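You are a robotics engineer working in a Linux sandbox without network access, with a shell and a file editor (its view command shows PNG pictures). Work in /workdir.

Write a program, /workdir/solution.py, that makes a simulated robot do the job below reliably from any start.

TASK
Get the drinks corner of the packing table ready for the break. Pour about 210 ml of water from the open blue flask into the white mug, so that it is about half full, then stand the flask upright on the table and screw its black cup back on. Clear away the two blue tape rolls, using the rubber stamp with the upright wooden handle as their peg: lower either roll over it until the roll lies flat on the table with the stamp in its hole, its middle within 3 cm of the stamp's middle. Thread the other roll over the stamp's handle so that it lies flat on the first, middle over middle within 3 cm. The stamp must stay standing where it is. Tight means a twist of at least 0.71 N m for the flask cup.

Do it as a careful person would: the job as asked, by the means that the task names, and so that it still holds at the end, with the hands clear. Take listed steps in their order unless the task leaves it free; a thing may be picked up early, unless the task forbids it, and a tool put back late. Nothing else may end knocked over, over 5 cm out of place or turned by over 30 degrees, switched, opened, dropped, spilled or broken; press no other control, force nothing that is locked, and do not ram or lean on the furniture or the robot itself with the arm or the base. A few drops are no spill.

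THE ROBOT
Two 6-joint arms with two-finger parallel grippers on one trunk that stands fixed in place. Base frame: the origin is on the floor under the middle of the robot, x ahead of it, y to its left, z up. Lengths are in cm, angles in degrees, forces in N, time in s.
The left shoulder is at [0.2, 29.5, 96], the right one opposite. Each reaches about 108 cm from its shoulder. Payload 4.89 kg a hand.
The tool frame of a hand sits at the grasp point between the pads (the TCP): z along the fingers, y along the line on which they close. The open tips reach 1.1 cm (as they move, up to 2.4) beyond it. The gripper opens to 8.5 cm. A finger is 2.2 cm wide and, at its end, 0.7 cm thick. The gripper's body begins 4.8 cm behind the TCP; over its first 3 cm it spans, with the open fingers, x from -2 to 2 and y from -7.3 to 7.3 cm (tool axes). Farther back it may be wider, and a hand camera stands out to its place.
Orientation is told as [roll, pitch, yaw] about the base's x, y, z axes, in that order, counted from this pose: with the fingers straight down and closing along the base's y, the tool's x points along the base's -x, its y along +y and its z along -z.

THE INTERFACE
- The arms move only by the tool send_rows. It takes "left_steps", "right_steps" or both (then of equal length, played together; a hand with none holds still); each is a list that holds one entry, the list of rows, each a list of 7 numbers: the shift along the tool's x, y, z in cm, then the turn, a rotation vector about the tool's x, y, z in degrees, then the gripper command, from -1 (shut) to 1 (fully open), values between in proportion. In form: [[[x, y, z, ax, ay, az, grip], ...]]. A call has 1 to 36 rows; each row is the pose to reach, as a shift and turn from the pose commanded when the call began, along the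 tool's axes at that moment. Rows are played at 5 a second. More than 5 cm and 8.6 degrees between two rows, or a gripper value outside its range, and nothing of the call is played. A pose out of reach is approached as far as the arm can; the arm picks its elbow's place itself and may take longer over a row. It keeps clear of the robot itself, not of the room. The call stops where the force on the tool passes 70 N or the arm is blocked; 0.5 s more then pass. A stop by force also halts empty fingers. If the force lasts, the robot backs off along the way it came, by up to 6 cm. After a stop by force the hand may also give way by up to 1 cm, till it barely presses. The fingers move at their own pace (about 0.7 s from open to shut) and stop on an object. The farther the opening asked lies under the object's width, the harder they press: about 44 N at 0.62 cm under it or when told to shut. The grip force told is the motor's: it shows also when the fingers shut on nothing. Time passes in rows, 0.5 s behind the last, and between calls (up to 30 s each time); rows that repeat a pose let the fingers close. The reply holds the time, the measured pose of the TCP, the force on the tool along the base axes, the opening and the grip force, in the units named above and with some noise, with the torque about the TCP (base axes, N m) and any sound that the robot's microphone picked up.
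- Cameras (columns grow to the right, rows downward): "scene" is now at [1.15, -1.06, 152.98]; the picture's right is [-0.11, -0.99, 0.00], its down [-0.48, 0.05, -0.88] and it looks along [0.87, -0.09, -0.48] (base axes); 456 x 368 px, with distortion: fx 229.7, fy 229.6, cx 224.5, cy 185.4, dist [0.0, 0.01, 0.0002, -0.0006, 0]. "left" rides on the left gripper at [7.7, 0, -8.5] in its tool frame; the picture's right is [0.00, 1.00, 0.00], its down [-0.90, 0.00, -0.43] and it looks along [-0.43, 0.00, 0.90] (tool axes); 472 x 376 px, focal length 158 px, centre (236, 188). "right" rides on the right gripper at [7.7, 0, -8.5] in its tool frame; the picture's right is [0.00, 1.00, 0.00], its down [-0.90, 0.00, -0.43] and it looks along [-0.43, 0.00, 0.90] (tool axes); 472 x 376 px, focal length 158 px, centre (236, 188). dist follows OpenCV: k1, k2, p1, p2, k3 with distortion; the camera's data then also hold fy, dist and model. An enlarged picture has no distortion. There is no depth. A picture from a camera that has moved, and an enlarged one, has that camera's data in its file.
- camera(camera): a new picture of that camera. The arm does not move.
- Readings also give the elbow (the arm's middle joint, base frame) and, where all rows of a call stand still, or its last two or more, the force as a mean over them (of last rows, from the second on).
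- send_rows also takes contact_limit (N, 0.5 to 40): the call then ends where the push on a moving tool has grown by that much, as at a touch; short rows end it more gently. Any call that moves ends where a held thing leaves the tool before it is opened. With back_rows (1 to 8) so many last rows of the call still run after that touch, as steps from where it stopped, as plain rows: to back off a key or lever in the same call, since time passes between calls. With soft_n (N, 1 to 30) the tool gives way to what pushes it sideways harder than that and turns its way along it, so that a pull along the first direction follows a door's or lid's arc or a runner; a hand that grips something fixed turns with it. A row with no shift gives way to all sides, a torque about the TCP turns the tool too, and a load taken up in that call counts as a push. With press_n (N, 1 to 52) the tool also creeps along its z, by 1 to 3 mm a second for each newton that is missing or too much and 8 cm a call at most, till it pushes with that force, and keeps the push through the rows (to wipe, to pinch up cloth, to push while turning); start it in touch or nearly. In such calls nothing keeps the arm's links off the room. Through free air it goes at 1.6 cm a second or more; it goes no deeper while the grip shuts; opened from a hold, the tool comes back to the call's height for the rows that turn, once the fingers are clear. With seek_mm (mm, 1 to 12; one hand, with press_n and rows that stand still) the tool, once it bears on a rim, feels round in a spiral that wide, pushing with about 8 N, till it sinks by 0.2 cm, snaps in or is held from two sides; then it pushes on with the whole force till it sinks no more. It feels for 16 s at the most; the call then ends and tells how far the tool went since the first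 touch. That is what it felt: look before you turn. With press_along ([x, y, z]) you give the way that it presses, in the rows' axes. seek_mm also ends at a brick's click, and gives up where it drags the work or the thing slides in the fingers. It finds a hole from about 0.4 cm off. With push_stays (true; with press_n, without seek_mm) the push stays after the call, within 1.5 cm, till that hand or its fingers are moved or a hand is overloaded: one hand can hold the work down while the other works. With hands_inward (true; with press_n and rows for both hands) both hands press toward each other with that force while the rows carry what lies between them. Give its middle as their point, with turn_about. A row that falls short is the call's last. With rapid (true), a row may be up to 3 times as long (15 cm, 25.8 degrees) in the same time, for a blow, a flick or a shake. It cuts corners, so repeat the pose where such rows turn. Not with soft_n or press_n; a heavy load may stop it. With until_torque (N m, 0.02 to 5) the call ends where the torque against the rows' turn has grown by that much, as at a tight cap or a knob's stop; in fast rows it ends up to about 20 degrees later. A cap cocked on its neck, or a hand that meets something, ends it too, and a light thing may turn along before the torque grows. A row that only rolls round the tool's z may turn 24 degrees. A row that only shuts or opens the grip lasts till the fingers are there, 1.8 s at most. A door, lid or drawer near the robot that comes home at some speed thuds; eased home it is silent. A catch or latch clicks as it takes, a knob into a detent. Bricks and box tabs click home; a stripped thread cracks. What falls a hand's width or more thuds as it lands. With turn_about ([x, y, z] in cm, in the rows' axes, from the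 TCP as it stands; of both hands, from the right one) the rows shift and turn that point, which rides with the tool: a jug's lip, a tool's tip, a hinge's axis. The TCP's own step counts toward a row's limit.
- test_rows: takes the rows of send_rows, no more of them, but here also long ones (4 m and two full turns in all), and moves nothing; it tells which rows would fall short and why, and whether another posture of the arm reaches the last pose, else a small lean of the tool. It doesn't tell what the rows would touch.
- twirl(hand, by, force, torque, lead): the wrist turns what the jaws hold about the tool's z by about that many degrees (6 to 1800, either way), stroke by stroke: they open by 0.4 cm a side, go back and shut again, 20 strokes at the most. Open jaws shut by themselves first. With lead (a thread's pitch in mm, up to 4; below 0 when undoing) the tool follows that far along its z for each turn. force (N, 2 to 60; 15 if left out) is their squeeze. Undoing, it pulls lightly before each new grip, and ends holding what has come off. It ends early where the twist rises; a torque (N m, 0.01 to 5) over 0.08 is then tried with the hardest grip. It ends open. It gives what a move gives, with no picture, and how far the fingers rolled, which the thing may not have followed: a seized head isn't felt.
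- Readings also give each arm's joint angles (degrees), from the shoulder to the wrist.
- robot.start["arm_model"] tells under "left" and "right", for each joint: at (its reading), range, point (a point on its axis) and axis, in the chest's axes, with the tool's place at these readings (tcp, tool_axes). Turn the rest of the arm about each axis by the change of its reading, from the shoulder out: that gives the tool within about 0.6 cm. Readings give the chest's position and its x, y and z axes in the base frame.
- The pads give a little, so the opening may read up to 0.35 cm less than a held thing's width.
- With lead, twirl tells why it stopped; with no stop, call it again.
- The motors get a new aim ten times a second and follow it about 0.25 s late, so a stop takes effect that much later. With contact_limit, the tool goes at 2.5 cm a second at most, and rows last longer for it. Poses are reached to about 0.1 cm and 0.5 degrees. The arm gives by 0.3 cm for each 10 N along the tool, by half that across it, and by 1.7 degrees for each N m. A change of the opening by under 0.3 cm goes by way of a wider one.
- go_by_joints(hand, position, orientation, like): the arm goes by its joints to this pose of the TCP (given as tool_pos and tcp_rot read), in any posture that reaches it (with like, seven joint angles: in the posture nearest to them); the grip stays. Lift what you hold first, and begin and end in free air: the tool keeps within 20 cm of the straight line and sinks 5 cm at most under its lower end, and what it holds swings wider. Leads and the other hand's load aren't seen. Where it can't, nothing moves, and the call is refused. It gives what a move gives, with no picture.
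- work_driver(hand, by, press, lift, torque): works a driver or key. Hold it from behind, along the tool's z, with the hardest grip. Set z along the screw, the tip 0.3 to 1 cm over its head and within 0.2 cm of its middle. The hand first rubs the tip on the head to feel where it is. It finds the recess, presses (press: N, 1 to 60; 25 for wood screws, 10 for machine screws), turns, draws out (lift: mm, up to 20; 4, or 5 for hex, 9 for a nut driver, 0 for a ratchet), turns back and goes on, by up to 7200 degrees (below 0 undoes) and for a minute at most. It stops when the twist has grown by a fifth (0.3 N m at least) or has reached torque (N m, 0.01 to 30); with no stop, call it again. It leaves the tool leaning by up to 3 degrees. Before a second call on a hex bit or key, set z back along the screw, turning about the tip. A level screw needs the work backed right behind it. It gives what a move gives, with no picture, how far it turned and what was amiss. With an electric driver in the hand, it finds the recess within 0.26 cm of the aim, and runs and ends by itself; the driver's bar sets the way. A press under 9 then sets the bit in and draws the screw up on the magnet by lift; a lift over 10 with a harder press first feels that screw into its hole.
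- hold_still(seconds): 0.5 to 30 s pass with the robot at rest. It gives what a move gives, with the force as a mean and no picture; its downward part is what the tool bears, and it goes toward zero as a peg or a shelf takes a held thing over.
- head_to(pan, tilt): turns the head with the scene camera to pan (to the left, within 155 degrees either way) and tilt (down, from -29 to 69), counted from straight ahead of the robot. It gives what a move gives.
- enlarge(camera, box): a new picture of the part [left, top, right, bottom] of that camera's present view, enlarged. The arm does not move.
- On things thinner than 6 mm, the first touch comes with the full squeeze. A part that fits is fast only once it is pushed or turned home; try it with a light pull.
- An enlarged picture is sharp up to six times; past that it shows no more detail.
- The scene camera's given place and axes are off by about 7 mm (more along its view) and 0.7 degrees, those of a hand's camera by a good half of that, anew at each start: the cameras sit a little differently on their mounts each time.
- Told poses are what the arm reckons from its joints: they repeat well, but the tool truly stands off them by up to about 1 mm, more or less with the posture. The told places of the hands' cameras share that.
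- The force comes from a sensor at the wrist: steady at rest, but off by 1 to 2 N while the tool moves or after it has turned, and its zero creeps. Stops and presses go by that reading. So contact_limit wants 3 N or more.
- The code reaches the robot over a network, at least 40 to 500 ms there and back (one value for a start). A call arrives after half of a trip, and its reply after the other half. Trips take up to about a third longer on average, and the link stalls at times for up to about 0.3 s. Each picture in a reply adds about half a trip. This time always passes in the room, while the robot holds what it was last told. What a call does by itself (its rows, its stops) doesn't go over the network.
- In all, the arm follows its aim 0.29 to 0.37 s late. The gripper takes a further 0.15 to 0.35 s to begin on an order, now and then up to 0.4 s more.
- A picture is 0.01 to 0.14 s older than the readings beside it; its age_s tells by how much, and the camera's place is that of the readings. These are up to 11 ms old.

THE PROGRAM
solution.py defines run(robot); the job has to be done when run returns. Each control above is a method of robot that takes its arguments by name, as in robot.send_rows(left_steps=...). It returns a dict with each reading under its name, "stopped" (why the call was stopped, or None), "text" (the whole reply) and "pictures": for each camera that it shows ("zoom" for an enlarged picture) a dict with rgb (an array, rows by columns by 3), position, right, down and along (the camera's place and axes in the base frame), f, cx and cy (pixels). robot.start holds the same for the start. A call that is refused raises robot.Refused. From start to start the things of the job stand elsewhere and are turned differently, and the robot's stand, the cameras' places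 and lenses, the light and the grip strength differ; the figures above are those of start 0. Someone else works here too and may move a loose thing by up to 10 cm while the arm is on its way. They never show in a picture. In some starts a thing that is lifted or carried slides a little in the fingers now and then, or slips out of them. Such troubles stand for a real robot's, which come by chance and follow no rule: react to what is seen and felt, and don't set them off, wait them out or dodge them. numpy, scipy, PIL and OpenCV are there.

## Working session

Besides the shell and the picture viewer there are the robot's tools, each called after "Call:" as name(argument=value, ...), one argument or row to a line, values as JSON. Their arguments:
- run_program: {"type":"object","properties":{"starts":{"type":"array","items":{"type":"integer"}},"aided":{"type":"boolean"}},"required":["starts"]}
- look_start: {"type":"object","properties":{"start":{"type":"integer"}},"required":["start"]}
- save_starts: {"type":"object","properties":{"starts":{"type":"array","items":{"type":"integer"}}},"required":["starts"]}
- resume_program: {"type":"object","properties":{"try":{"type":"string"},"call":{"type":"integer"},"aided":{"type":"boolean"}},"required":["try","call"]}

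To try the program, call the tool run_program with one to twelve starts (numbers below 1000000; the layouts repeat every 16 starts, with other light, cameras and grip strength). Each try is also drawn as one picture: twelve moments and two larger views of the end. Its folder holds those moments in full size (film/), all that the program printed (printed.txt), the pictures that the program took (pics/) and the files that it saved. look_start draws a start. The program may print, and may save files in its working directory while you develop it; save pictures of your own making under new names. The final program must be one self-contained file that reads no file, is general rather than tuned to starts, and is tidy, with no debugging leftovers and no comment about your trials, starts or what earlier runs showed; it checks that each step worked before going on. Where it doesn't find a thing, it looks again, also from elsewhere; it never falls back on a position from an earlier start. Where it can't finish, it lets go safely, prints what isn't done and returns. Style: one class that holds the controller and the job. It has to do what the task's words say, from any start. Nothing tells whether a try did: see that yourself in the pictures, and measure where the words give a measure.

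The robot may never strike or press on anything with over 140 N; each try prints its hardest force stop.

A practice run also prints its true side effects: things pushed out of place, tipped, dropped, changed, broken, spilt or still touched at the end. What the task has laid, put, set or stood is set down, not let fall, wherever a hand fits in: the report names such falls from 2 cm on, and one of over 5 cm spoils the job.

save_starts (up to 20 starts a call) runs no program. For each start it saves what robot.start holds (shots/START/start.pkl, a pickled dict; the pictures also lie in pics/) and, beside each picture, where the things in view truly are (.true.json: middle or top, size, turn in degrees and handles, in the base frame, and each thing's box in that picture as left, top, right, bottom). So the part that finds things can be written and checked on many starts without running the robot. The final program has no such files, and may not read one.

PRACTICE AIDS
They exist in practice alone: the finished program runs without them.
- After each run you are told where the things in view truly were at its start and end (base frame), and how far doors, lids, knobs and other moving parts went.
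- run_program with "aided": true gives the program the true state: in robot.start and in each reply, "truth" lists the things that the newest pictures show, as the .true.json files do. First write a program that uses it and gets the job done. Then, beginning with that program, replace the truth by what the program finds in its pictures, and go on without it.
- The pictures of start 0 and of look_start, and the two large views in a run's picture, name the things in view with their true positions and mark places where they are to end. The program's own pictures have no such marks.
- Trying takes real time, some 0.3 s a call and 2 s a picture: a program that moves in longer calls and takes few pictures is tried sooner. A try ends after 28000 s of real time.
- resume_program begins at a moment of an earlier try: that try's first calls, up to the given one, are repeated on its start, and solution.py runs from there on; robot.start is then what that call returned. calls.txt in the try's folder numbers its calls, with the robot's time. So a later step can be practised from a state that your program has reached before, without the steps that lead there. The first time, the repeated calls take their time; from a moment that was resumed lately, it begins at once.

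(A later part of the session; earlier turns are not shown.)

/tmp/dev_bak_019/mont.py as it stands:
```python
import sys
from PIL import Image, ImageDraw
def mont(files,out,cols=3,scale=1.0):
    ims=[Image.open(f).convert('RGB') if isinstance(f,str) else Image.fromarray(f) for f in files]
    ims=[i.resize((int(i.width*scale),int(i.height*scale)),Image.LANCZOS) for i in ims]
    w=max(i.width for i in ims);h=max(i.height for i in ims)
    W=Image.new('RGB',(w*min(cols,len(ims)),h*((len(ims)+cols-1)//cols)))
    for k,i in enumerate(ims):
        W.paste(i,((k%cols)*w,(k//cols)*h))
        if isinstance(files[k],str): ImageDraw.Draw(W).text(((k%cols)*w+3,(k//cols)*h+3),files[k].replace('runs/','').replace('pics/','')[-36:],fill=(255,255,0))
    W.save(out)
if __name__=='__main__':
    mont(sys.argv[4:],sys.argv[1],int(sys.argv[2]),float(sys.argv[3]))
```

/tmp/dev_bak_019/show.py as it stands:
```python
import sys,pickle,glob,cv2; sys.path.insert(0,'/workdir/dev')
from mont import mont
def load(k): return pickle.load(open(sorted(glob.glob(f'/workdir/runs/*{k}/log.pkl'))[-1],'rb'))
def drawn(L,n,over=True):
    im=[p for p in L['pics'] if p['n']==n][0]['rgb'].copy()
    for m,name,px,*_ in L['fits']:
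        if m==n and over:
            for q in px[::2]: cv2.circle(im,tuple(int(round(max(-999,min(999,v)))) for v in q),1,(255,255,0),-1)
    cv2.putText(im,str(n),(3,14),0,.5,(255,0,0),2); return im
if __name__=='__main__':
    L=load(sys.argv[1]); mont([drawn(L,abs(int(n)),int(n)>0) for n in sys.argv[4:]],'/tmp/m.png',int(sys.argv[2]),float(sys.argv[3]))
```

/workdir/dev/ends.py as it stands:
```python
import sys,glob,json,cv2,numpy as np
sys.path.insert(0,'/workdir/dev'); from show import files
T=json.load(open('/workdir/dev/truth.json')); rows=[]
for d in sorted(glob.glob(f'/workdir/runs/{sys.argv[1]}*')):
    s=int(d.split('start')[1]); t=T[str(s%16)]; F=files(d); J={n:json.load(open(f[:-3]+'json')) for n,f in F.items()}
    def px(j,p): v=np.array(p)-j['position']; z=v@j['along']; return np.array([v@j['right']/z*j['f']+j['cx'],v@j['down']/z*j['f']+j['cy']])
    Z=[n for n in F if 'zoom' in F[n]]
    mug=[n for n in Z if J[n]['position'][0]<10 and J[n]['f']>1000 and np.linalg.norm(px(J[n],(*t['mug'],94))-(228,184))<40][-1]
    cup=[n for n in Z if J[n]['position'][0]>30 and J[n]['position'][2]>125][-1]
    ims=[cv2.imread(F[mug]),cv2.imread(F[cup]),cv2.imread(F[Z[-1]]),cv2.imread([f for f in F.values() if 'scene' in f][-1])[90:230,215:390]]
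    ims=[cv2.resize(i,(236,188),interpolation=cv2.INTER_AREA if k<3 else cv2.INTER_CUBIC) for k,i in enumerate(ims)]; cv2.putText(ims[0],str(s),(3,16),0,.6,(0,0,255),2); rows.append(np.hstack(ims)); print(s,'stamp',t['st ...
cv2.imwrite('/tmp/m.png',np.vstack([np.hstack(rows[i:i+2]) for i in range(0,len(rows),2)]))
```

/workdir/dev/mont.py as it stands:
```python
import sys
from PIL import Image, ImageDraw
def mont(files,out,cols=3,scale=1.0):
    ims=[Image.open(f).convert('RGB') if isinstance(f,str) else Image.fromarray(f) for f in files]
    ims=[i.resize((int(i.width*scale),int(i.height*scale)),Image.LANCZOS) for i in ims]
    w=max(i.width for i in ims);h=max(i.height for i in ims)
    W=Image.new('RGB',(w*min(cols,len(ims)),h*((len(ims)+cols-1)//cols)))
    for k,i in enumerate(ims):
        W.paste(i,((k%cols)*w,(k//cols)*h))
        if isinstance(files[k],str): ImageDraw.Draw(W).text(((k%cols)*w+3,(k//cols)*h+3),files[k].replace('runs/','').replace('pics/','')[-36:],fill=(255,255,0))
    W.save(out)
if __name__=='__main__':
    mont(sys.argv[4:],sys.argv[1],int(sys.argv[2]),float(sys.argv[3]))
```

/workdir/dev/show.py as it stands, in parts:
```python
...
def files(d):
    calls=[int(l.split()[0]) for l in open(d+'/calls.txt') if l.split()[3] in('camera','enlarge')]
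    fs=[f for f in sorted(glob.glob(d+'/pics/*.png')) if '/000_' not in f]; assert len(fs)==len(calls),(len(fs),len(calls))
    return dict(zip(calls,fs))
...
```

Call:
run_program(
  starts=[101,117,133,89,105,78,94,110,75,77,87,76],
)

```text
start 101: the program ran to its end; ended at 487 s after 412 calls; force stops 0; side effects: none; picture: runs/031_start101/film.png
truly, at the start (base frame, cm): vacuum flask middle [67.9, 0.3, 102.6], turned -177.0 degrees; enamel mug middle [59.7, -27.1, 94.0], turned 102.0 degrees; packing table top top [87.8, 48.0, 90.0], turned -90.0 degrees; masking tape middle [84.5, 15.7, 91.2], turned 14.0 degrees; masking tape middle [83.5, -0.3, 91.2], turned 176.0 degrees; flask cup middle [63.0, 15.0, 93.3], turned -180.0 degrees
truly, at the end (base frame, cm): vacuum flask middle [78.0, -33.0, 102.6], turned -154.0 degrees; enamel mug middle [59.7, -27.1, 94.0], turned 102.0 degrees; packing table top top [87.8, 48.0, 90.0], turned -90.0 degrees; masking tape middle [60.7, 35.9, 91.2], turned 71.0 degrees; masking tape middle [61.1, 35.9, 93.7], turned -157.0 degrees
truly, parts that move: sandal strap turns from 0 (shut) to 125 (open) degrees: -0 at the start, -0 to -0 on the way, -0 at the end; sandal strap turns from 0 (shut) to 125 (open) degrees: -0 at the start, -0 to -0 on the way, -0 at the end; spray bottle trigger turns from 0 (shut) to 20 (open) degrees: -0 at the start, -0 to -0 on the way, -0 at the end; desk fan vanes turns from 0 (shut) to 180 (open) degrees: 0 at the start, 0 to 0 on the way, 0 at the end; desk fan speed dial turns from 0 (shut) to 120 (open) degrees: 0 at the start, 0 to 0 on the way, 0 at the end; sandal strap turns from 0 (shut) to 125 (open) degrees: -0 at the start, -0 to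 -0 on the way, -0 at the end
While trying to screw the cup on: the cup has slipped.
While trying to lay the first roll round the stamp: the roll has slipped.
Done: about 218 ml are in the mug, the cup is on the flask with 1.11 N m, and both rolls lie round the stamp.

start 117: the program ran to its end; ended at 500 s after 367 calls; force stops 0; side effects: none; picture: runs/031_start117/film.png
truly, at the start (base frame, cm): vacuum flask middle [67.9, 0.3, 102.6], turned -177.0 degrees; enamel mug middle [59.7, -27.2, 94.0], turned 102.0 degrees; packing table top top [87.8, 48.0, 90.0], turned -90.0 degrees; masking tape middle [84.5, 15.7, 91.2], turned 14.0 degrees; masking tape middle [83.5, -0.3, 91.2], turned 176.0 degrees; flask cup middle [63.0, 15.0, 93.3], turned 180.0 degrees
truly, at the end (base frame, cm): vacuum flask middle [78.0, -33.6, 102.6], turned -151.0 degrees; enamel mug middle [59.7, -27.2, 94.0], turned 102.0 degrees; packing table top top [87.8, 48.0, 90.0], turned -90.0 degrees; masking tape middle [60.6, 35.8, 91.2], turned 82.0 degrees; masking tape middle [60.8, 35.8, 93.7], turned -156.0 degrees
truly, parts that move: sandal strap turns from 0 (shut) to 125 (open) degrees: -0 at the start, -0 to -0 on the way, -0 at the end; sandal strap turns from 0 (shut) to 125 (open) degrees: -0 at the start, -0 to -0 on the way, -0 at the end; spray bottle trigger turns from 0 (shut) to 20 (open) degrees: -0 at the start, -0 to -0 on the way, -0 at the end; desk fan vanes turns from 0 (shut) to 180 (open) degrees: 0 at the start, 0 to 0 on the way, 0 at the end; desk fan speed dial turns from 0 (shut) to 120 (open) degrees: 0 at the start, 0 to 0 on the way, 0 at the end; sandal strap turns from 0 (shut) to 125 (open) degrees: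 -0 at the start, -0 to -0 on the way, -0 at the end
Done: about 219 ml are in the mug, the cup is on the flask with 1.02 N m, and both rolls lie round the stamp.

start 133: the program ran to its end; ended at 479 s after 430 calls; force stops 0; side effects: none; picture: runs/031_start133/film.png
truly, at the start (base frame, cm): vacuum flask middle [67.9, 0.3, 102.6], turned -177.0 degrees; enamel mug middle [59.7, -27.1, 94.0], turned 102.0 degrees; packing table top top [87.8, 48.0, 90.0], turned -90.0 degrees; masking tape middle [84.5, 15.7, 91.2], turned 14.0 degrees; masking tape middle [83.5, -0.3, 91.2], turned 176.0 degrees
truly, at the end (base frame, cm): vacuum flask middle [78.2, -33.3, 102.6], turned -152.0 degrees; enamel mug middle [59.7, -27.1, 94.0], turned 102.0 degrees; packing table top top [87.8, 48.0, 90.0], turned -90.0 degrees; masking tape middle [60.6, 35.9, 91.2], turned 42.0 degrees; masking tape middle [60.6, 35.8, 93.7], turned -153.0 degrees
truly, parts that move: sandal strap turns from 0 (shut) to 125 (open) degrees: -0 at the start, -0 to -0 on the way, -0 at the end; sandal strap turns from 0 (shut) to 125 (open) degrees: -0 at the start, -0 to -0 on the way, -0 at the end; spray bottle trigger turns from 0 (shut) to 20 (open) degrees: -0 at the start, -0 to -0 on the way, -0 at the end; desk fan vanes turns from 0 (shut) to 180 (open) degrees: 0 at the start, 0 to 0 on the way, 0 at the end; desk fan speed dial turns from 0 (shut) to 120 (open) degrees: 0 at the start, 0 to 0 on the way, 0 at the end; sandal strap turns from 0 (shut) to 125 (open) degrees: -0 at the start, -0 to -0 on the way, -0 at the end
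While trying to screw the cup on: the right arm did not get through (stopped in row 13 (right hand): the held thing left the tool; the commanded pose is now the measured one).
While trying to lay the first roll round the stamp: the roll is no longer where it was.
While trying to lay the first roll round the stamp: the left arm did not get through (stopped in row 13 (left hand): the held thing left the tool; the commanded pose is now the measured one).
Done: about 210 ml are in the mug, the cup is on the flask with 1.02 N m, and both rolls lie round the stamp.

start 89: the program ran to its end; ended at 497 s after 401 calls; force stops 0; side effects: none; picture: runs/031_start89/film.png
truly, at the start (base frame, cm): vacuum flask middle [78.9, 7.3, 102.6], turned 82.0 degrees; enamel mug middle [58.1, -37.5, 94.0], turned 77.0 degrees; packing table top top [87.8, 43.0, 90.0], turned -90.0 degrees; masking tape middle [85.2, 28.4, 91.2], turned 144.0 degrees; masking tape middle [90.1, -7.0, 91.2], turned 78.0 degrees
truly, at the end (base frame, cm): vacuum flask middle [77.7, -33.9, 102.6], turned -48.0 degrees; enamel mug middle [58.1, -37.5, 94.0], turned 77.0 degrees; packing table top top [87.8, 43.0, 90.0], turned -90.0 degrees; masking tape middle [76.5, 16.0, 91.2], turned 102.0 degrees; masking tape middle [76.5, 16.4, 93.7], turned 57.0 degrees
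truly, parts that move: sandal strap turns from 0 (shut) to 125 (open) degrees: -0 at the start, -0 to -0 on the way, -0 at the end; sandal strap turns from 0 (shut) to 125 (open) degrees: -0 at the start, -0 to -0 on the way, -0 at the end; spray bottle trigger turns from 0 (shut) to 20 (open) degrees: -0 at the start, -0 to -0 on the way, -0 at the end; desk fan vanes turns from 0 (shut) to 180 (open) degrees: 0 at the start, 0 to 0 on the way, 0 at the end; desk fan speed dial turns from 0 (shut) to 120 (open) degrees: 0 at the start, 0 to 0 on the way, 0 at the end; sandal strap turns from 0 (shut) to 125 (open) degrees: -0 at the start, -0 to -0 on the way, -0 at the end
While trying to lay the first roll round the stamp: the roll is no longer where it was.
Done: about 218 ml are in the mug, the cup is on the flask with 0.89 N m, and both rolls lie round the stamp.

start 105: the program ran to its end; ended at 455 s after 358 calls; force stops 0; side effects: none; picture: runs/031_start105/film.png
truly, at the start (base frame, cm): vacuum flask middle [78.9, 7.3, 102.6], turned 82.0 degrees; enamel mug middle [58.1, -37.6, 94.0], turned 77.0 degrees; packing table top top [87.8, 43.0, 90.0], turned -90.0 degrees; masking tape middle [85.2, 28.4, 91.2], turned 144.0 degrees; masking tape middle [90.1, -7.0, 91.2], turned 78.0 degrees
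truly, at the end (base frame, cm): vacuum flask middle [78.3, -35.3, 102.6], turned -32.0 degrees; enamel mug middle [58.1, -37.6, 94.0], turned 77.0 degrees; packing table top top [87.8, 43.0, 90.0], turned -90.0 degrees; masking tape middle [76.3, 16.4, 91.2], turned 103.0 degrees; masking tape middle [76.1, 16.5, 93.7], turned 55.0 degrees
truly, parts that move: sandal strap turns from 0 (shut) to 125 (open) degrees: -0 at the start, -0 to -0 on the way, -0 at the end; sandal strap turns from 0 (shut) to 125 (open) degrees: -0 at the start, -0 to -0 on the way, -0 at the end; spray bottle trigger turns from 0 (shut) to 20 (open) degrees: -0 at the start, -0 to -0 on the way, -0 at the end; desk fan vanes turns from 0 (shut) to 180 (open) degrees: 0 at the start, 0 to 0 on the way, 0 at the end; desk fan speed dial turns from 0 (shut) to 120 (open) degrees: 0 at the start, 0 to 0 on the way, 0 at the end; sandal strap turns from 0 (shut) to 125 (open) degrees: -0 at the start, -0 to -0 on the way, -0 at the end
Done: about 217 ml are in the mug, the cup is on the flask with 1.00 N m, and both rolls lie round the stamp.

start 78: the program ran to its end; ended at 577 s after 397 calls; force stops 0; side effects: none; picture: runs/031_start78/film.png
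truly, at the start (base frame, cm): vacuum flask middle [67.7, -2.4, 102.6], turned 28.0 degrees; enamel mug middle [63.4, -29.8, 94.0], turned 4.0 degrees; packing table top top [87.8, 43.0, 90.0], turned -90.0 degrees; masking tape middle [84.5, 11.4, 91.2], turned -8.0 degrees; masking tape middle [82.6, -7.2, 91.2], turned -28.0 degrees
truly, at the end (base frame, cm): vacuum flask middle [78.2, -33.9, 102.6], turned 32.0 degrees; enamel mug middle [63.4, -29.8, 94.0], turned 4.0 degrees; packing table top top [87.8, 43.0, 90.0], turned -90.0 degrees; masking tape middle [81.6, 32.9, 91.2], turned 38.0 degrees; masking tape middle [81.6, 33.0, 93.7], turned 4.0 degrees
truly, parts that move: sandal strap turns from 0 (shut) to 125 (open) degrees: -0 at the start, -0 to -0 on the way, -0 at the end; sandal strap turns from 0 (shut) to 125 (open) degrees: -0 at the start, -0 to -0 on the way, -0 at the end; spray bottle trigger turns from 0 (shut) to 20 (open) degrees: -0 at the start, -0 to -0 on the way, -0 at the end; desk fan vanes turns from 0 (shut) to 180 (open) degrees: 0 at the start, 0 to 0 on the way, 0 at the end; desk fan speed dial turns from 0 (shut) to 120 (open) degrees: 0 at the start, 0 to 0 on the way, 0 at the end; sandal strap turns from 0 (shut) to 125 (open) degrees: -0 at the start, -0 to -0 on the way, -0 at the end
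While trying to screw the cup on: the right arm did not get through (stopped in row 16 (right hand): the held thing left the tool; the commanded pose is now the measured one).
Done: about 215 ml are in the mug, the cup is on the flask with 1.06 N m, and both rolls lie round the stamp.

start 94: the program ran to its end; ended at 474 s after 406 calls; force stops 0; side effects: none; picture: runs/031_start94/film.png
truly, at the start (base frame, cm): vacuum flask middle [67.7, -2.4, 102.6], turned 28.0 degrees; enamel mug middle [63.4, -29.8, 94.0], turned 4.0 degrees; packing table top top [87.8, 43.0, 90.0], turned -90.0 degrees; masking tape middle [84.5, 11.4, 91.2], turned -8.0 degrees; masking tape middle [82.6, -7.2, 91.2], turned -28.0 degrees; flask cup middle [63.0, 10.0, 93.3], turned -180.0 degrees
truly, at the end (base frame, cm): vacuum flask middle [78.4, -34.8, 102.6], turned 25.0 degrees; enamel mug middle [63.4, -29.8, 94.0], turned 4.0 degrees; packing table top top [87.8, 43.0, 90.0], turned -90.0 degrees; masking tape middle [81.6, 32.7, 91.2], turned 37.0 degrees; masking tape middle [81.6, 32.8, 93.7], turned 42.0 degrees
truly, parts that move: sandal strap turns from 0 (shut) to 125 (open) degrees: -0 at the start, -0 to -0 on the way, -0 at the end; sandal strap turns from 0 (shut) to 125 (open) degrees: -0 at the start, -0 to -0 on the way, -0 at the end; spray bottle trigger turns from 0 (shut) to 20 (open) degrees: -0 at the start, -0 to -0 on the way, -0 at the end; desk fan vanes turns from 0 (shut) to 180 (open) degrees: 0 at the start, 0 to 0 on the way, 0 at the end; desk fan speed dial turns from 0 (shut) to 120 (open) degrees: 0 at the start, 0 to 0 on the way, 0 at the end; sandal strap turns from 0 (shut) to 125 (open) degrees: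 -0 at the start, -0 to -0 on the way, -0 at the end
While trying to pour the water: the flask has slipped.
Done: about 219 ml are in the mug, the cup is on the flask with 1.10 N m, and both rolls lie round the stamp.

start 110: the program ran to its end; ended at 457 s after 367 calls; force stops 0; side effects: none; picture: runs/031_start110/film.png
truly, at the start (base frame, cm): vacuum flask middle [67.7, -2.4, 102.6], turned 28.0 degrees; enamel mug middle [63.4, -29.8, 94.0], turned 4.0 degrees; packing table top top [87.8, 43.0, 90.0], turned -90.0 degrees; masking tape middle [84.5, 11.4, 91.2], turned -8.0 degrees; masking tape middle [82.6, -7.2, 91.2], turned -28.0 degrees; flask cup middle [63.0, 10.0, 93.3], turned 180.0 degrees
truly, at the end (base frame, cm): vacuum flask middle [78.1, -34.8, 102.6], turned 31.0 degrees; enamel mug middle [63.4, -29.8, 94.0], turned 4.0 degrees; packing table top top [87.8, 43.0, 90.0], turned -90.0 degrees; masking tape middle [81.6, 32.8, 91.2], turned 39.0 degrees; masking tape middle [81.5, 32.9, 93.7], turned 2.0 degrees
truly, parts that move: sandal strap turns from 0 (shut) to 125 (open) degrees: -0 at the start, -0 to -0 on the way, -0 at the end; sandal strap turns from 0 (shut) to 125 (open) degrees: -0 at the start, -0 to -0 on the way, -0 at the end; spray bottle trigger turns from 0 (shut) to 20 (open) degrees: -0 at the start, -0 to -0 on the way, -0 at the end; desk fan vanes turns from 0 (shut) to 180 (open) degrees: 0 at the start, 0 to 0 on the way, 0 at the end; desk fan speed dial turns from 0 (shut) to 120 (open) degrees: 0 at the start, 0 to 0 on the way, 0 at the end; sandal strap turns from 0 (shut) to 125 (open) degrees: -0 at the start, -0 to -0 on the way, -0 at the end
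Done: about 214 ml are in the mug, the cup is on the flask with 1.13 N m, and both rolls lie round the stamp.

start 75: the program ran to its end; ended at 558 s after 378 calls; force stops 0; side effects: none; picture: runs/031_start75/film.png
truly, at the start (base frame, cm): vacuum flask middle [75.9, -5.2, 102.6], turned -52.0 degrees; enamel mug middle [70.2, -21.0, 94.0], turned -177.0 degrees; packing table top top [87.8, 38.0, 90.0], turned -90.0 degrees; masking tape middle [85.1, 13.5, 91.2], turned -180.0 degrees; masking tape middle [84.2, -29.0, 91.2], turned 96.0 degrees; flask cup middle [63.0, 5.0, 93.3], turned 180.0 degrees
truly, at the end (base frame, cm): vacuum flask middle [60.4, -29.7, 102.6], turned -70.0 degrees; enamel mug middle [70.2, -21.0, 94.0], turned -177.0 degrees; packing table top top [87.8, 38.0, 90.0], turned -90.0 degrees; masking tape middle [70.6, 26.6, 91.2], turned 176.0 degrees; masking tape middle [70.7, 26.6, 93.7], turned 71.0 degrees; flask cup middle [60.4, -29.7, 113.2], turned 159.0 degrees
truly, parts that move: sandal strap turns from 0 (shut) to 125 (open) degrees: -0 at the start, -0 to -0 on the way, -0 at the end; sandal strap turns from 0 (shut) to 125 (open) degrees: -0 at the start, -0 to -0 on the way, -0 at the end; sandal strap turns from 0 (shut) to 125 (open) degrees: -0 at the start, -0 to -0 on the way, -0 at the end; desk fan vanes turns from 0 (shut) to 180 (open) degrees: 0 at the start, 0 to 0 on the way, 0 at the end; desk fan speed dial turns from 0 (shut) to 120 (open) degrees: 0 at the start, 0 to 0 on the way, 0 at the end; spray bottle trigger turns from 0 (shut) to 20 (open) degrees: -0 at the start, -0 to -0 on the way, -0 at the end
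While trying to lay the second roll on the first: the roll is no longer where it was.
Done: about 217 ml are in the mug, the cup is on the flask with 1.06 N m, and both rolls lie round the stamp.

start 77: the program ran to its end; ended at 651 s after 438 calls; force stops 0; side effects: none; picture: runs/031_start77/film.png
truly, at the start (base frame, cm): vacuum flask middle [58.5, 21.1, 102.6], turned -58.0 degrees; enamel mug middle [66.2, -26.0, 94.0], turned 173.0 degrees; packing table top top [87.8, 43.0, 90.0], turned -90.0 degrees; masking tape middle [82.1, 11.0, 91.2], turned 53.0 degrees; masking tape middle [90.1, -10.8, 91.2], turned 21.0 degrees
truly, at the end (base frame, cm): vacuum flask middle [64.7, -42.0, 102.6], turned -117.0 degrees; enamel mug middle [66.2, -26.0, 94.0], turned 173.0 degrees; packing table top top [87.8, 43.0, 90.0], turned -90.0 degrees; masking tape middle [87.5, 22.3, 91.2], turned 62.0 degrees; masking tape middle [87.8, 22.3, 93.7], turned 49.0 degrees; flask cup middle [64.7, -42.0, 113.2], turned 138.0 degrees
truly, parts that move: sandal strap turns from 0 (shut) to 125 (open) degrees: -0 at the start, -0 to -0 on the way, -0 at the end; sandal strap turns from 0 (shut) to 125 (open) degrees: -0 at the start, -0 to -0 on the way, -0 at the end; spray bottle trigger turns from 0 (shut) to 20 (open) degrees: -0 at the start, -0 to -0 on the way, -0 at the end; desk fan vanes turns from 0 (shut) to 180 (open) degrees: 0 at the start, 0 to 0 on the way, 0 at the end; desk fan speed dial turns from 0 (shut) to 120 (open) degrees: 0 at the start, 0 to 0 on the way, 0 at the end; sandal strap turns from 0 (shut) to 125 (open) degrees: -0 at the start, -0 to -0 on the way, -0 at the end
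While trying to pour the water: the hand touched something on its way to the flask.
While trying to screw the cup on: the cup has slipped.
While trying to lay the first roll round the stamp: the roll has slipped.
Done: about 212 ml are in the mug, the cup is on the flask with 1.10 N m, and both rolls lie round the stamp.

start 87: the program ran to its end; ended at 452 s after 372 calls; force stops 0; side effects: none; picture: runs/031_start87/film.png
truly, at the start (base frame, cm): vacuum flask middle [62.3, -10.4, 102.6], turned 156.0 degrees; enamel mug middle [69.9, -36.5, 94.0], turned 172.0 degrees; packing table top top [87.8, 38.0, 90.0], turned -90.0 degrees; masking tape middle [83.0, 8.7, 91.2], turned -170.0 degrees; masking tape middle [77.8, -14.8, 91.2], turned 70.0 degrees; flask cup middle [63.0, 5.0, 93.3], turned 180.0 degrees
truly, at the end (base frame, cm): vacuum flask middle [60.8, -26.0, 102.6], turned 130.0 degrees; enamel mug middle [69.9, -36.5, 94.0], turned 172.0 degrees; packing table top top [87.8, 38.0, 90.0], turned -90.0 degrees; masking tape middle [88.5, 18.8, 91.2], turned -148.0 degrees; masking tape middle [88.6, 18.8, 93.7], turned 106.0 degrees; flask cup middle [60.8, -26.0, 113.2], turned 165.0 degrees
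truly, parts that move: sandal strap turns from 0 (shut) to 125 (open) degrees: -0 at the start, -0 to -0 on the way, -0 at the end; sandal strap turns from 0 (shut) to 125 (open) degrees: -0 at the start, -0 to -0 on the way, -0 at the end; sandal strap turns from 0 (shut) to 125 (open) degrees: -0 at the start, -0 to -0 on the way, -0 at the end; desk fan vanes turns from 0 (shut) to 180 (open) degrees: 0 at the start, 0 to 0 on the way, 0 at the end; desk fan speed dial turns from 0 (shut) to 120 (open) degrees: 0 at the start, 0 to 0 on the way, 0 at the end; spray bottle trigger turns from 0 (shut) to 20 (open) degrees: -0 at the start, -0 to -0 on the way, -0 at the end
Done: about 213 ml are in the mug, the cup is on the flask with 1.14 N m, and both rolls lie round the stamp.

start 76: the program ran to its end; ended at 431 s after 388 calls; force stops 0; side effects: none; picture: runs/031_start76/film.png
truly, at the start (base frame, cm): vacuum flask middle [65.0, -6.3, 102.6], turned -131.0 degrees; enamel mug middle [79.0, -32.4, 94.0], turned -109.0 degrees; packing table top top [87.8, 43.0, 90.0], turned -90.0 degrees; masking tape middle [89.3, 27.5, 91.2], turned 177.0 degrees; masking tape middle [96.7, -11.1, 91.2], turned -12.0 degrees
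truly, at the end (base frame, cm): vacuum flask middle [60.8, -23.5, 102.6], turned -157.0 degrees; enamel mug middle [79.0, -32.4, 94.0], turned -109.0 degrees; packing table top top [87.8, 43.0, 90.0], turned -90.0 degrees; masking tape middle [78.8, 31.2, 91.2], turned 130.0 degrees; masking tape middle [78.8, 31.2, 93.7], turned 28.0 degrees; flask cup middle [60.8, -23.5, 113.2], turned 165.0 degrees
truly, parts that move: sandal strap turns from 0 (shut) to 125 (open) degrees: -0 at the start, -0 to -0 on the way, -0 at the end; sandal strap turns from 0 (shut) to 125 (open) degrees: -0 at the start, -0 to -0 on the way, -0 at the end; spray bottle trigger turns from 0 (shut) to 20 (open) degrees: -0 at the start, -0 to -0 on the way, -0 at the end; desk fan vanes turns from 0 (shut) to 180 (open) degrees: 0 at the start, 0 to 0 on the way, 0 at the end; desk fan speed dial turns from 0 (shut) to 120 (open) degrees: 0 at the start, 0 to 0 on the way, 0 at the end; sandal strap turns from 0 (shut) to 125 (open) degrees: -0 at the start, -0 to -0 on the way, -0 at the end
Done: about 220 ml are in the mug, the cup is on the flask with 1.08 N m, and both rolls lie round the stamp.
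```

```bash
cd /workdir; python3 dev/ends.py 031 | tr '\n' ';'; cat dev/show.py; sed -n 84,135p runs/031_start77/calls.txt | tr '\n' ';'
```

```text
101 stamp [60.8, 36.1];105 stamp [76.6, 16.2];110 stamp [81.7, 33.1];117 stamp [60.8, 36.1];133 stamp [60.8, 36.1];75 stamp [70.7, 26.8];76 stamp [78.9, 31.4];77 stamp [87.7, 22.5];78 stamp [81.7, 33.1];87 stamp [88.6, 19.1];89 stamp [76.6, 16.2];94 stamp [81.7, 33.1];import sys,pickle,glob,cv2,os; sys.path.insert(0,'/workdir/dev')
from mont import mont
def files(d):
    calls=[int(l.split()[0]) for l in open(d+'/calls.txt') if l.split()[3] in('camera','enlarge')]
    fs=[f for f in sorted(glob.glob(d+'/pics/*.png')) if '/000_' not in f]; assert len(fs)==len(calls),(len(fs),len(calls))
    return dict(zip(calls,fs))
def drawn(d,L,n,over=True):
    im=cv2.imread(files(d)[n])[...,::-1].copy()
    for m,name,px,*_ in L['fits']:
        if m==n and over:
            for q in px[::2]: cv2.circle(im,tuple(int(round(max(-999,min(999,v)))) for v in q),1,(255,255,0),-1)
    cv2.putText(im,str(n),(3,14),0,.5,(255,0,0),2); return im
if __name__=='__main__':
    d=sorted(glob.glob(f'/workdir/runs/*{sys.argv[1]}'))[-1]
    L=pickle.load(open(d+'/log.pkl','rb')) if os.path.exists(d+'/log.pkl') else dict(fits=[])
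    mont([drawn(d,L,abs(int(n)),int(n)>0) for n in sys.argv[4:]],'/tmp/m.png',int(sys.argv[2]),float(sys.argv[3]))
84 88.8 s camera;85 89.3 s enlarge;86 89.8 s enlarge;87 90.3 s enlarge;88 90.8 s enlarge;89 91.4 s enlarge;90 91.9 s enlarge;91 97.2 s send_rows;92 97.5 s camera;93 98.0 s enlarge;94 100.5 s send_rows;95 100.8 s camera;96 101.3 s enlarge;97 103.7 s send_rows;98 104.0 s camera;99 104.5 s enlarge;100 106.8 s send_rows;101 107.1 s camera;102 107.7 s enlarge;103 110.0 s send_rows;104 110.3 s camera;105 110.8 s enlarge;106 112.8 s send_rows;107 114.1 s hold_still;108 115.8 s send_rows;109 118.6 s send_rows;110 123.6 s send_rows;111 124.0 s camera;112 124.5 s enlarge;113 125.0 s enlarge;114 125.5 s enlarge;115 126.0 s enlarge;116 126.6 s enlarge;117 127.1 s enlarge;118 132.3 s send_rows;119 132.7 s camera;120 133.2 s enlarge;121 135.6 s send_rows;122 136.0 s camera;123 136.5 s enlarge;124 138.8 s send_rows;125 139.1 s camera;126 139.6 s enlarge;127 141.9 s send_rows;128 142.3 s camera;129 142.8 s enlarge;130 145.1 s send_rows;131 145.4 s camera;132 145.9 s enlarge;133 147.6 s send_rows;134 150.3 s send_rows;135 152.7 s send_rows;
```

View /tmp/m.png

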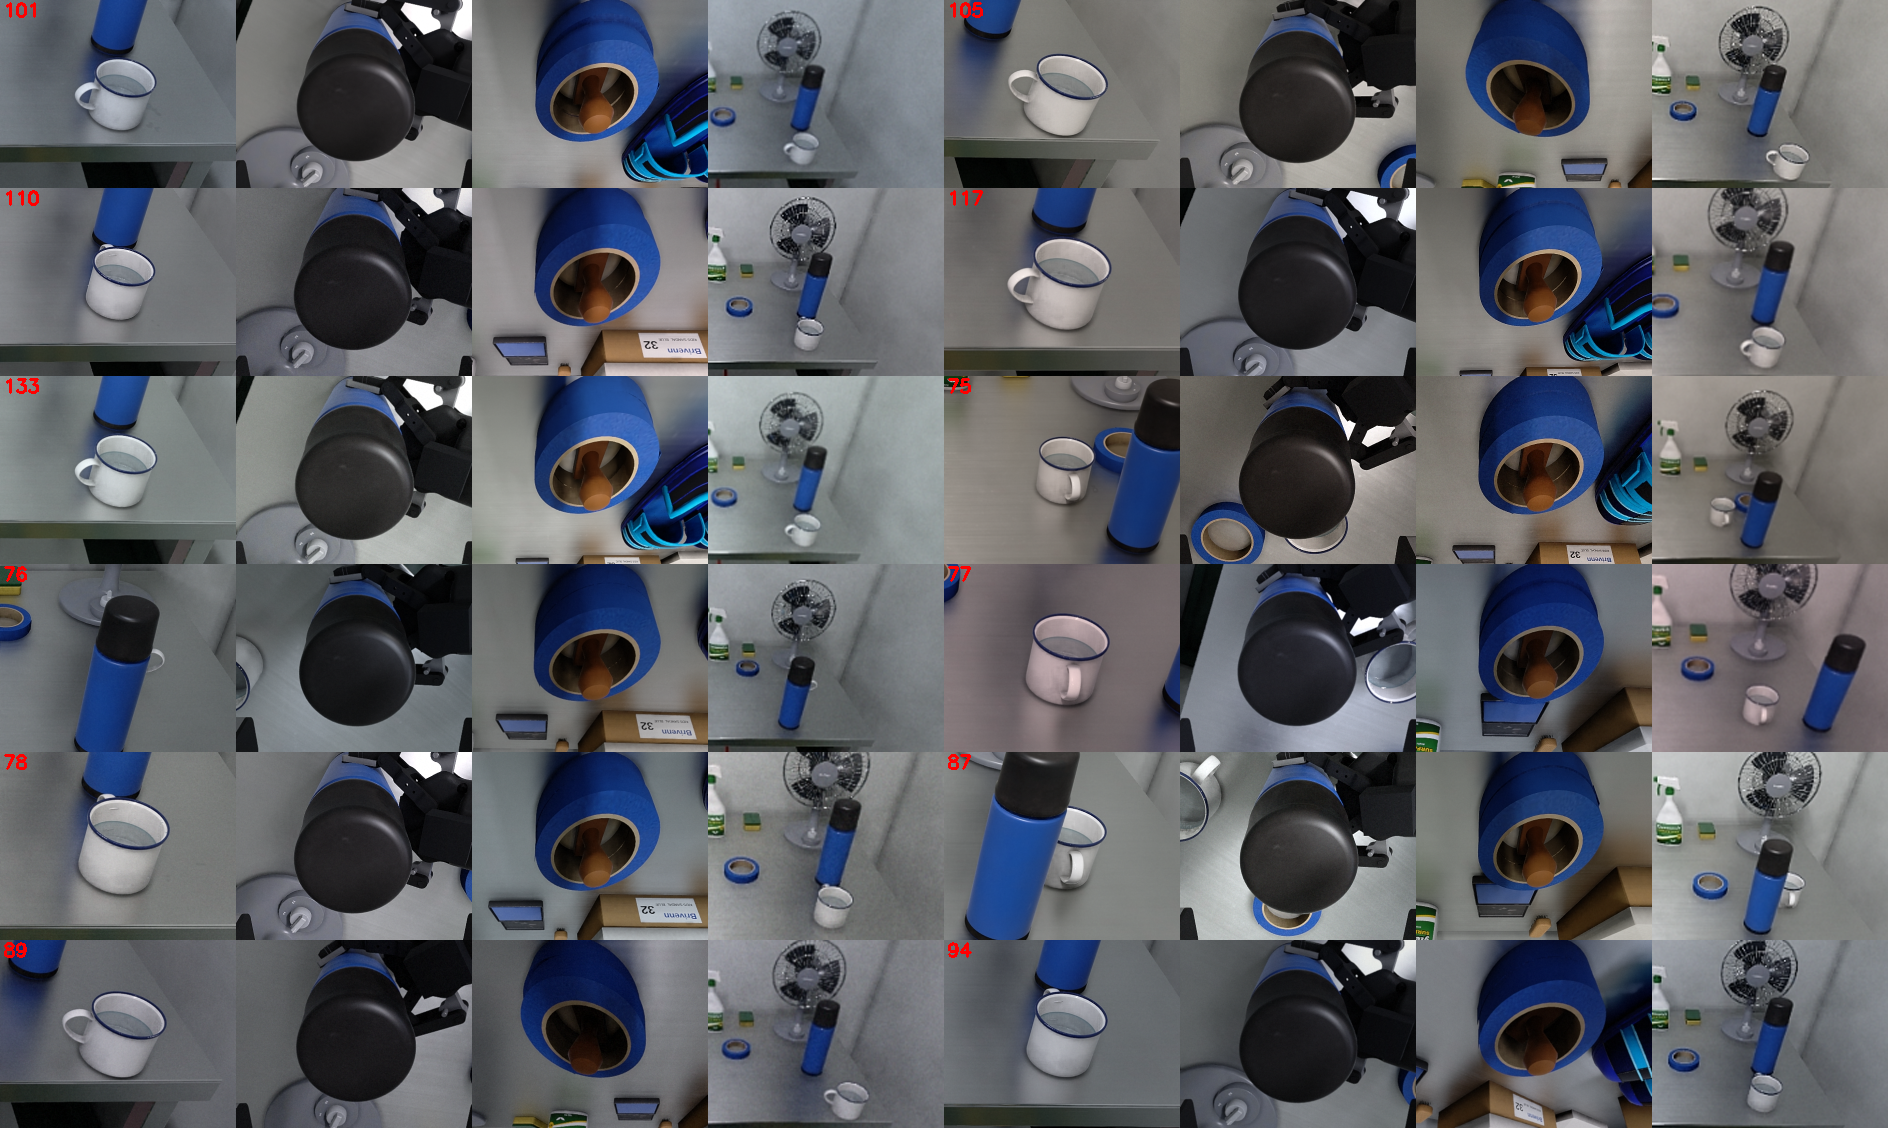

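```bash
cd /workdir; cat dev/drops.py; python3 dev/drops.py 031; cp /tmp/m.png /tmp/d.png; python3 dev/show.py 031_start77 4 0.9 101 104 112 131; cat > solution.py <<'E'
def run(robot):
    print(robot.start['text']); print(robot.hold_still(seconds=1)['text'])
E
```

```text
import sys,glob,json,cv2,numpy as np
sys.path.insert(0,'/workdir/dev'); from show import files
T=json.load(open('/workdir/dev/truth.json')); out=[]
for d in sorted(glob.glob(f'/workdir/runs/{sys.argv[1]}*')):
    s=int(d.split('start')[1]); t=T[str(s%16)]; F=files(d); J={n:json.load(open(f[:-3]+'json')) for n,f in F.items()}
    def px(j,p): v=np.array(p)-j['position']; z=v@j['along']; return np.array([v@j['right']/z*j['f']+j['cx'],v@j['down']/z*j['f']+j['cy']])
    M=[n for n in F if 'zoom' in F[n] and J[n]['position'][0]<10 and J[n]['f']>1000 and np.linalg.norm(px(J[n],(*t['mug'],95))-(228,184))<50]
    R=[n for n in M if 110<n<240 and 'scene' in F.get(n-1,'')]
    n=next((a for a,b in zip(R,R[1:]) if a>160 and 'right' not in F.get(a+1,'')),R[-1])
    im=cv2.imread(F[n])[100:340,110:410]; im=np.clip((im-np.median(im))*1.8+130,0,255).astype(np.uint8); cv2.putText(im,f'{s} {n}',(3,16),0,.6,(0,0,255),2); out.append(im)
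cv2.imwrite('/tmp/m.png',np.vstack([np.hstack(out[i:i+6]) for i in range(0,len(out),6)]))
```

View /tmp/d.png

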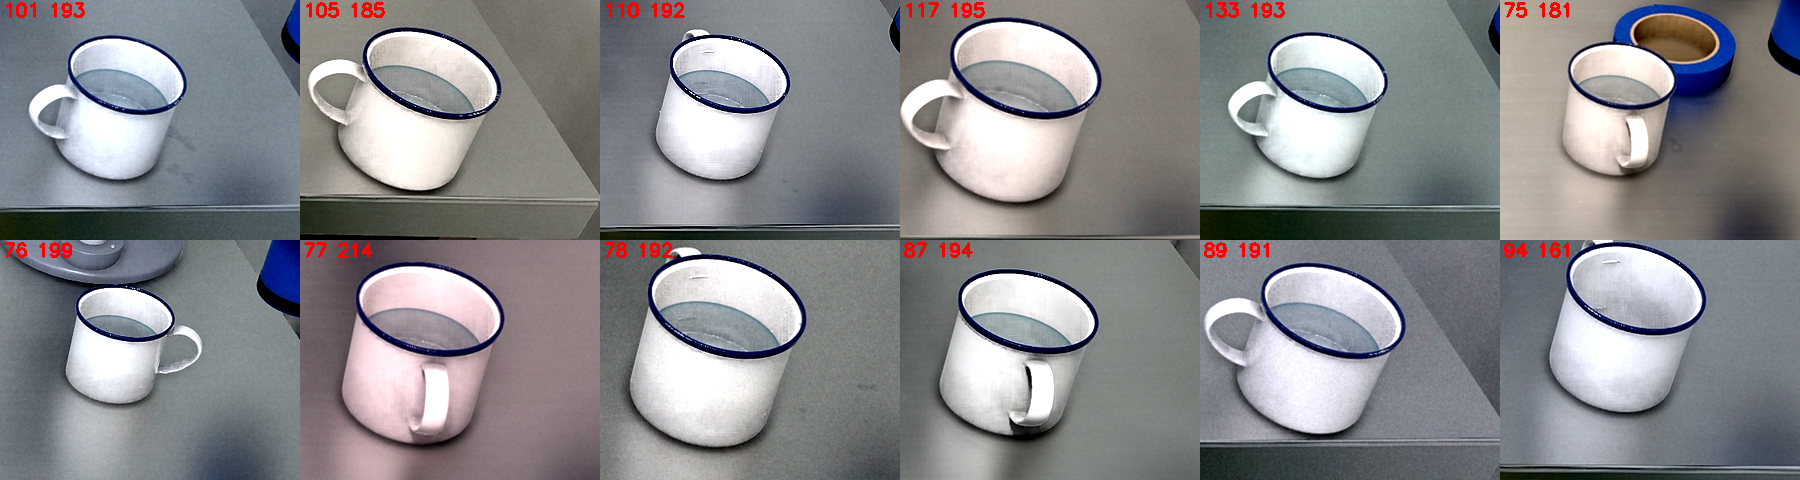

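View /tmp/m.png

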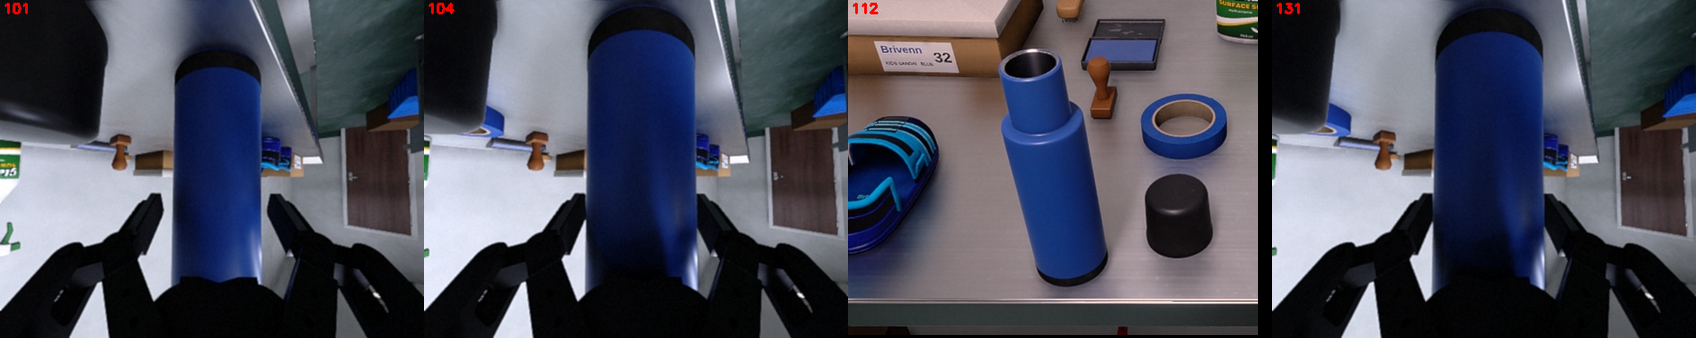

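Call:
resume_program(
  try="031_start77",
  call=106,
)

```text
start 77: the program ran to its end; ended at 115 s after 1 calls; force stops 0; side effects: flask is still touched; picture: runs/032_start77/film.png
truly, at the start (base frame, cm): vacuum flask middle [58.5, 21.1, 102.6], turned -58.0 degrees; enamel mug middle [66.2, -26.0, 94.0], turned 173.0 degrees; packing table top top [87.8, 43.0, 90.0], turned -90.0 degrees; masking tape middle [82.1, 11.0, 91.2], turned 53.0 degrees; masking tape middle [90.1, -10.8, 91.2], turned 21.0 degrees
truly, at the end (base frame, cm): vacuum flask middle [58.7, 21.3, 102.6], turned -58.0 degrees; enamel mug middle [66.2, -26.0, 94.0], turned 173.0 degrees; packing table top top [87.8, 43.0, 90.0], turned -90.0 degrees; masking tape middle [82.1, 11.0, 91.2], turned 53.0 degrees; masking tape middle [90.1, -10.8, 91.2], turned 21.0 degrees; flask cup middle [63.0, 10.0, 93.3], turned 180.0 degrees; sandal strap middle [71.0, 45.8, 96.0], turned to -0.0 degrees (shut 0.0, open 125.0); sandal middle [69.1, 46.1, 93.8], turned -92.0 degrees; rubber stamp middle [87.7, 22.5, 93.9], turned 180.0 degrees; sandal middle [69.1, 60.0, 93.8], turned -87.0 degrees; sandal strap middle [71.0, 60.4, 96.0], turned to -0.0 degrees (shut 0.0, open 125.0)
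truly, parts that move: sandal strap turns from 0 (shut) to 125 (open) degrees: -0 at the start, -0 to -0 on the way, -0 at the end; sandal strap turns from 0 (shut) to 125 (open) degrees: -0 at the start, -0 to -0 on the way, -0 at the end; spray bottle trigger turns from 0 (shut) to 20 (open) degrees: -0 at the start, -0 to -0 on the way, -0 at the end; desk fan vanes turns from 0 (shut) to 180 (open) degrees: 0 at the start, 0 to 0 on the way, 0 at the end; desk fan speed dial turns from 0 (shut) to 120 (open) degrees: 0 at the start, 0 to 0 on the way, 0 at the end; sandal strap turns from 0 (shut) to 125 (open) degrees: -0 at the start, -0 to -0 on the way, -0 at the end
time: 112.8
left_tool_pos: [34.94, 49.9, 130.1]
left_tcp_rot: [0.1, -0.3, 0.0]
left_force: [-0.2, 0.1, 0.5]
left_torque: [0.01, -0.02, -0.01]
left_opening: 8.53
left_gripper_force: 0.1
left_joint angles: [-41.9, -24.1, 0.0, 84.3, 60.5, 89.9, -41.9]
left_elbow: [-6.4, 29.89, 134.82]
right_tool_pos: [58.8, 21.26, 101.18]
right_tcp_rot: [-0.2, -62.2, 50.5]
right_force: [-0.3, -0.6, -0.6]
right_torque: [0.04, -0.02, -0.02]
right_opening: 8.53
right_gripper_force: 0.1
right_joint angles: [37.4, 37.1, 0.0, 95.0, 193.6, 78.7, -6.2]
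right_elbow: [25.89, -25.9, 129.89]
right joints allow a turn about the tool's z of: [180.0, -160.0]
chest position: [0.01, -0.01, 96.01]
chest axes: [[1.0, 0.0, 0.0], [0.0, 1.0, 0.0], [0.0, 0.0, 1.0]]
head pan, tilt: [0.0, 38.0]
stopped in row 2 (right hand): the force on the tool changed by as much as was asked; the commanded pose now lies on the row's line, as far along as the tool got
time: 114.6
left_tool_pos: [34.94, 49.9, 130.1]
left_tcp_rot: [0.1, -0.3, 0.0]
left_force: [-0.3, 0.2, 0.5]
left_mean force: [-0.34, 0.17, 0.48]
left_torque: [0.0, -0.05, 0.0]
left_opening: 8.53
left_gripper_force: 0.1
left_joint angles: [-41.9, -24.1, 0.0, 84.3, 60.5, 89.9, -41.9]
left_elbow: [-6.4, 29.89, 134.82]
right_tool_pos: [58.8, 21.27, 101.22]
right_tcp_rot: [-0.3, -62.2, 50.5]
right_force: [-0.7, 0.1, -0.5]
right_mean force: [-0.66, -0.12, -0.57]
right_torque: [0.04, -0.05, -0.09]
right_opening: 8.53
right_gripper_force: 0.1
right_joint angles: [37.4, 37.0, 0.0, 94.9, 193.6, 78.7, -6.2]
right_elbow: [25.89, -25.9, 129.89]
chest position: [0.01, -0.01, 96.01]
chest axes: [[1.0, 0.0, 0.0], [0.0, 1.0, 0.0], [0.0, 0.0, 1.0]]
head pan, tilt: [0.0, 38.0]
```

```bash
cd /workdir; cp dev/core.py solution.py
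```

```text
(no output)
```

```bash
cd /workdir/dev; cat > t14.py <<'E'
import sys,glob,json,cv2,numpy as np
from show import files
T=json.load(open('/workdir/dev/truth.json')); rows=[]
for a in sys.argv[1:]:
    d=glob.glob(f'/workdir/runs/{a}')[0]; s=int(d.split('start')[1]); t=T[str(s%16)]; F=files(d); J={n:json.load(open(f[:-3]+'json')) for n,f in F.items()}
    C={int(l.split()[0]):l.split()[3] for l in open(d+'/calls.txt')}
    R=[n for n in F if 'zoom' in F[n] and 'scene' in F.get(n-1,'') and C.get(n-2)=='hold_still' and 'right' in F.get(n+1,'')]
    R=[R[0]-4]+R+[R[-1]+4]; print(R); R=[R[int(i)] for i in np.linspace(0,len(R)-2,9).round()]+R[-1:]
    out=[]
    for n in R:
        im=cv2.GaussianBlur(cv2.imread(F[n]),(0,0),1.2)[20:340,190:380].astype(float); im=np.clip((im-np.median(im[180:280,100:]))*3+130,0,255).astype(np.uint8); cv2.putText(im,f'{s} {n}',(3,16),0,.6,(0,0,255),2); out.append(im)
    rows.append(np.hstack(out))
cv2.imwrite('/tmp/m.png',np.vstack(rows))
E
python3 t14.py 031_start101 031_start110 031_start75
```

```text
[130, 134, 139, 144, 149, 154, 159, 164, 169, 174, 179, 184, 189, 193]Traceback (most recent call last):
  File "/workdir/dev/t14.py", line 11, in <module>
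    im=cv2.GaussianBlur(cv2.imread(F[n]),(0,0),1.2)[20:340,190:380].astype(float); im=np.clip((im-np.median(im[180:280,100:]))*3+130,0,255).astype(np.uint8); cv2.putText(im,f'{s} {n}',(3,16),0,.6,(0,0,255),2); out.append(im)
                                   ~^^^
KeyError: 130
```

View /tmp/m.png

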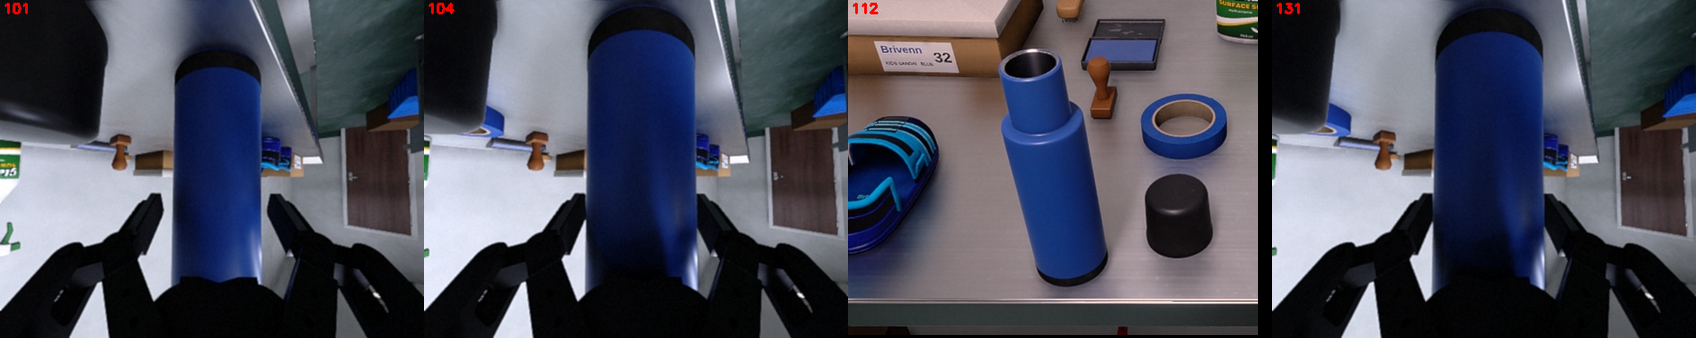

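```bash
cd /workdir/dev; sed -i 's/R=\[R\[0\]-4\]+R+/R=R+/' t14.py; python3 t14.py 031_start101 031_start110 031_start75
```

```text
[134, 139, 144, 149, 154, 159, 164, 169, 174, 179, 184, 189, 193]
[138, 143, 148, 153, 158, 163, 168, 173, 178, 183, 188, 192]
[127, 132, 137, 142, 147, 152, 157, 162, 167, 172, 177, 181]
```

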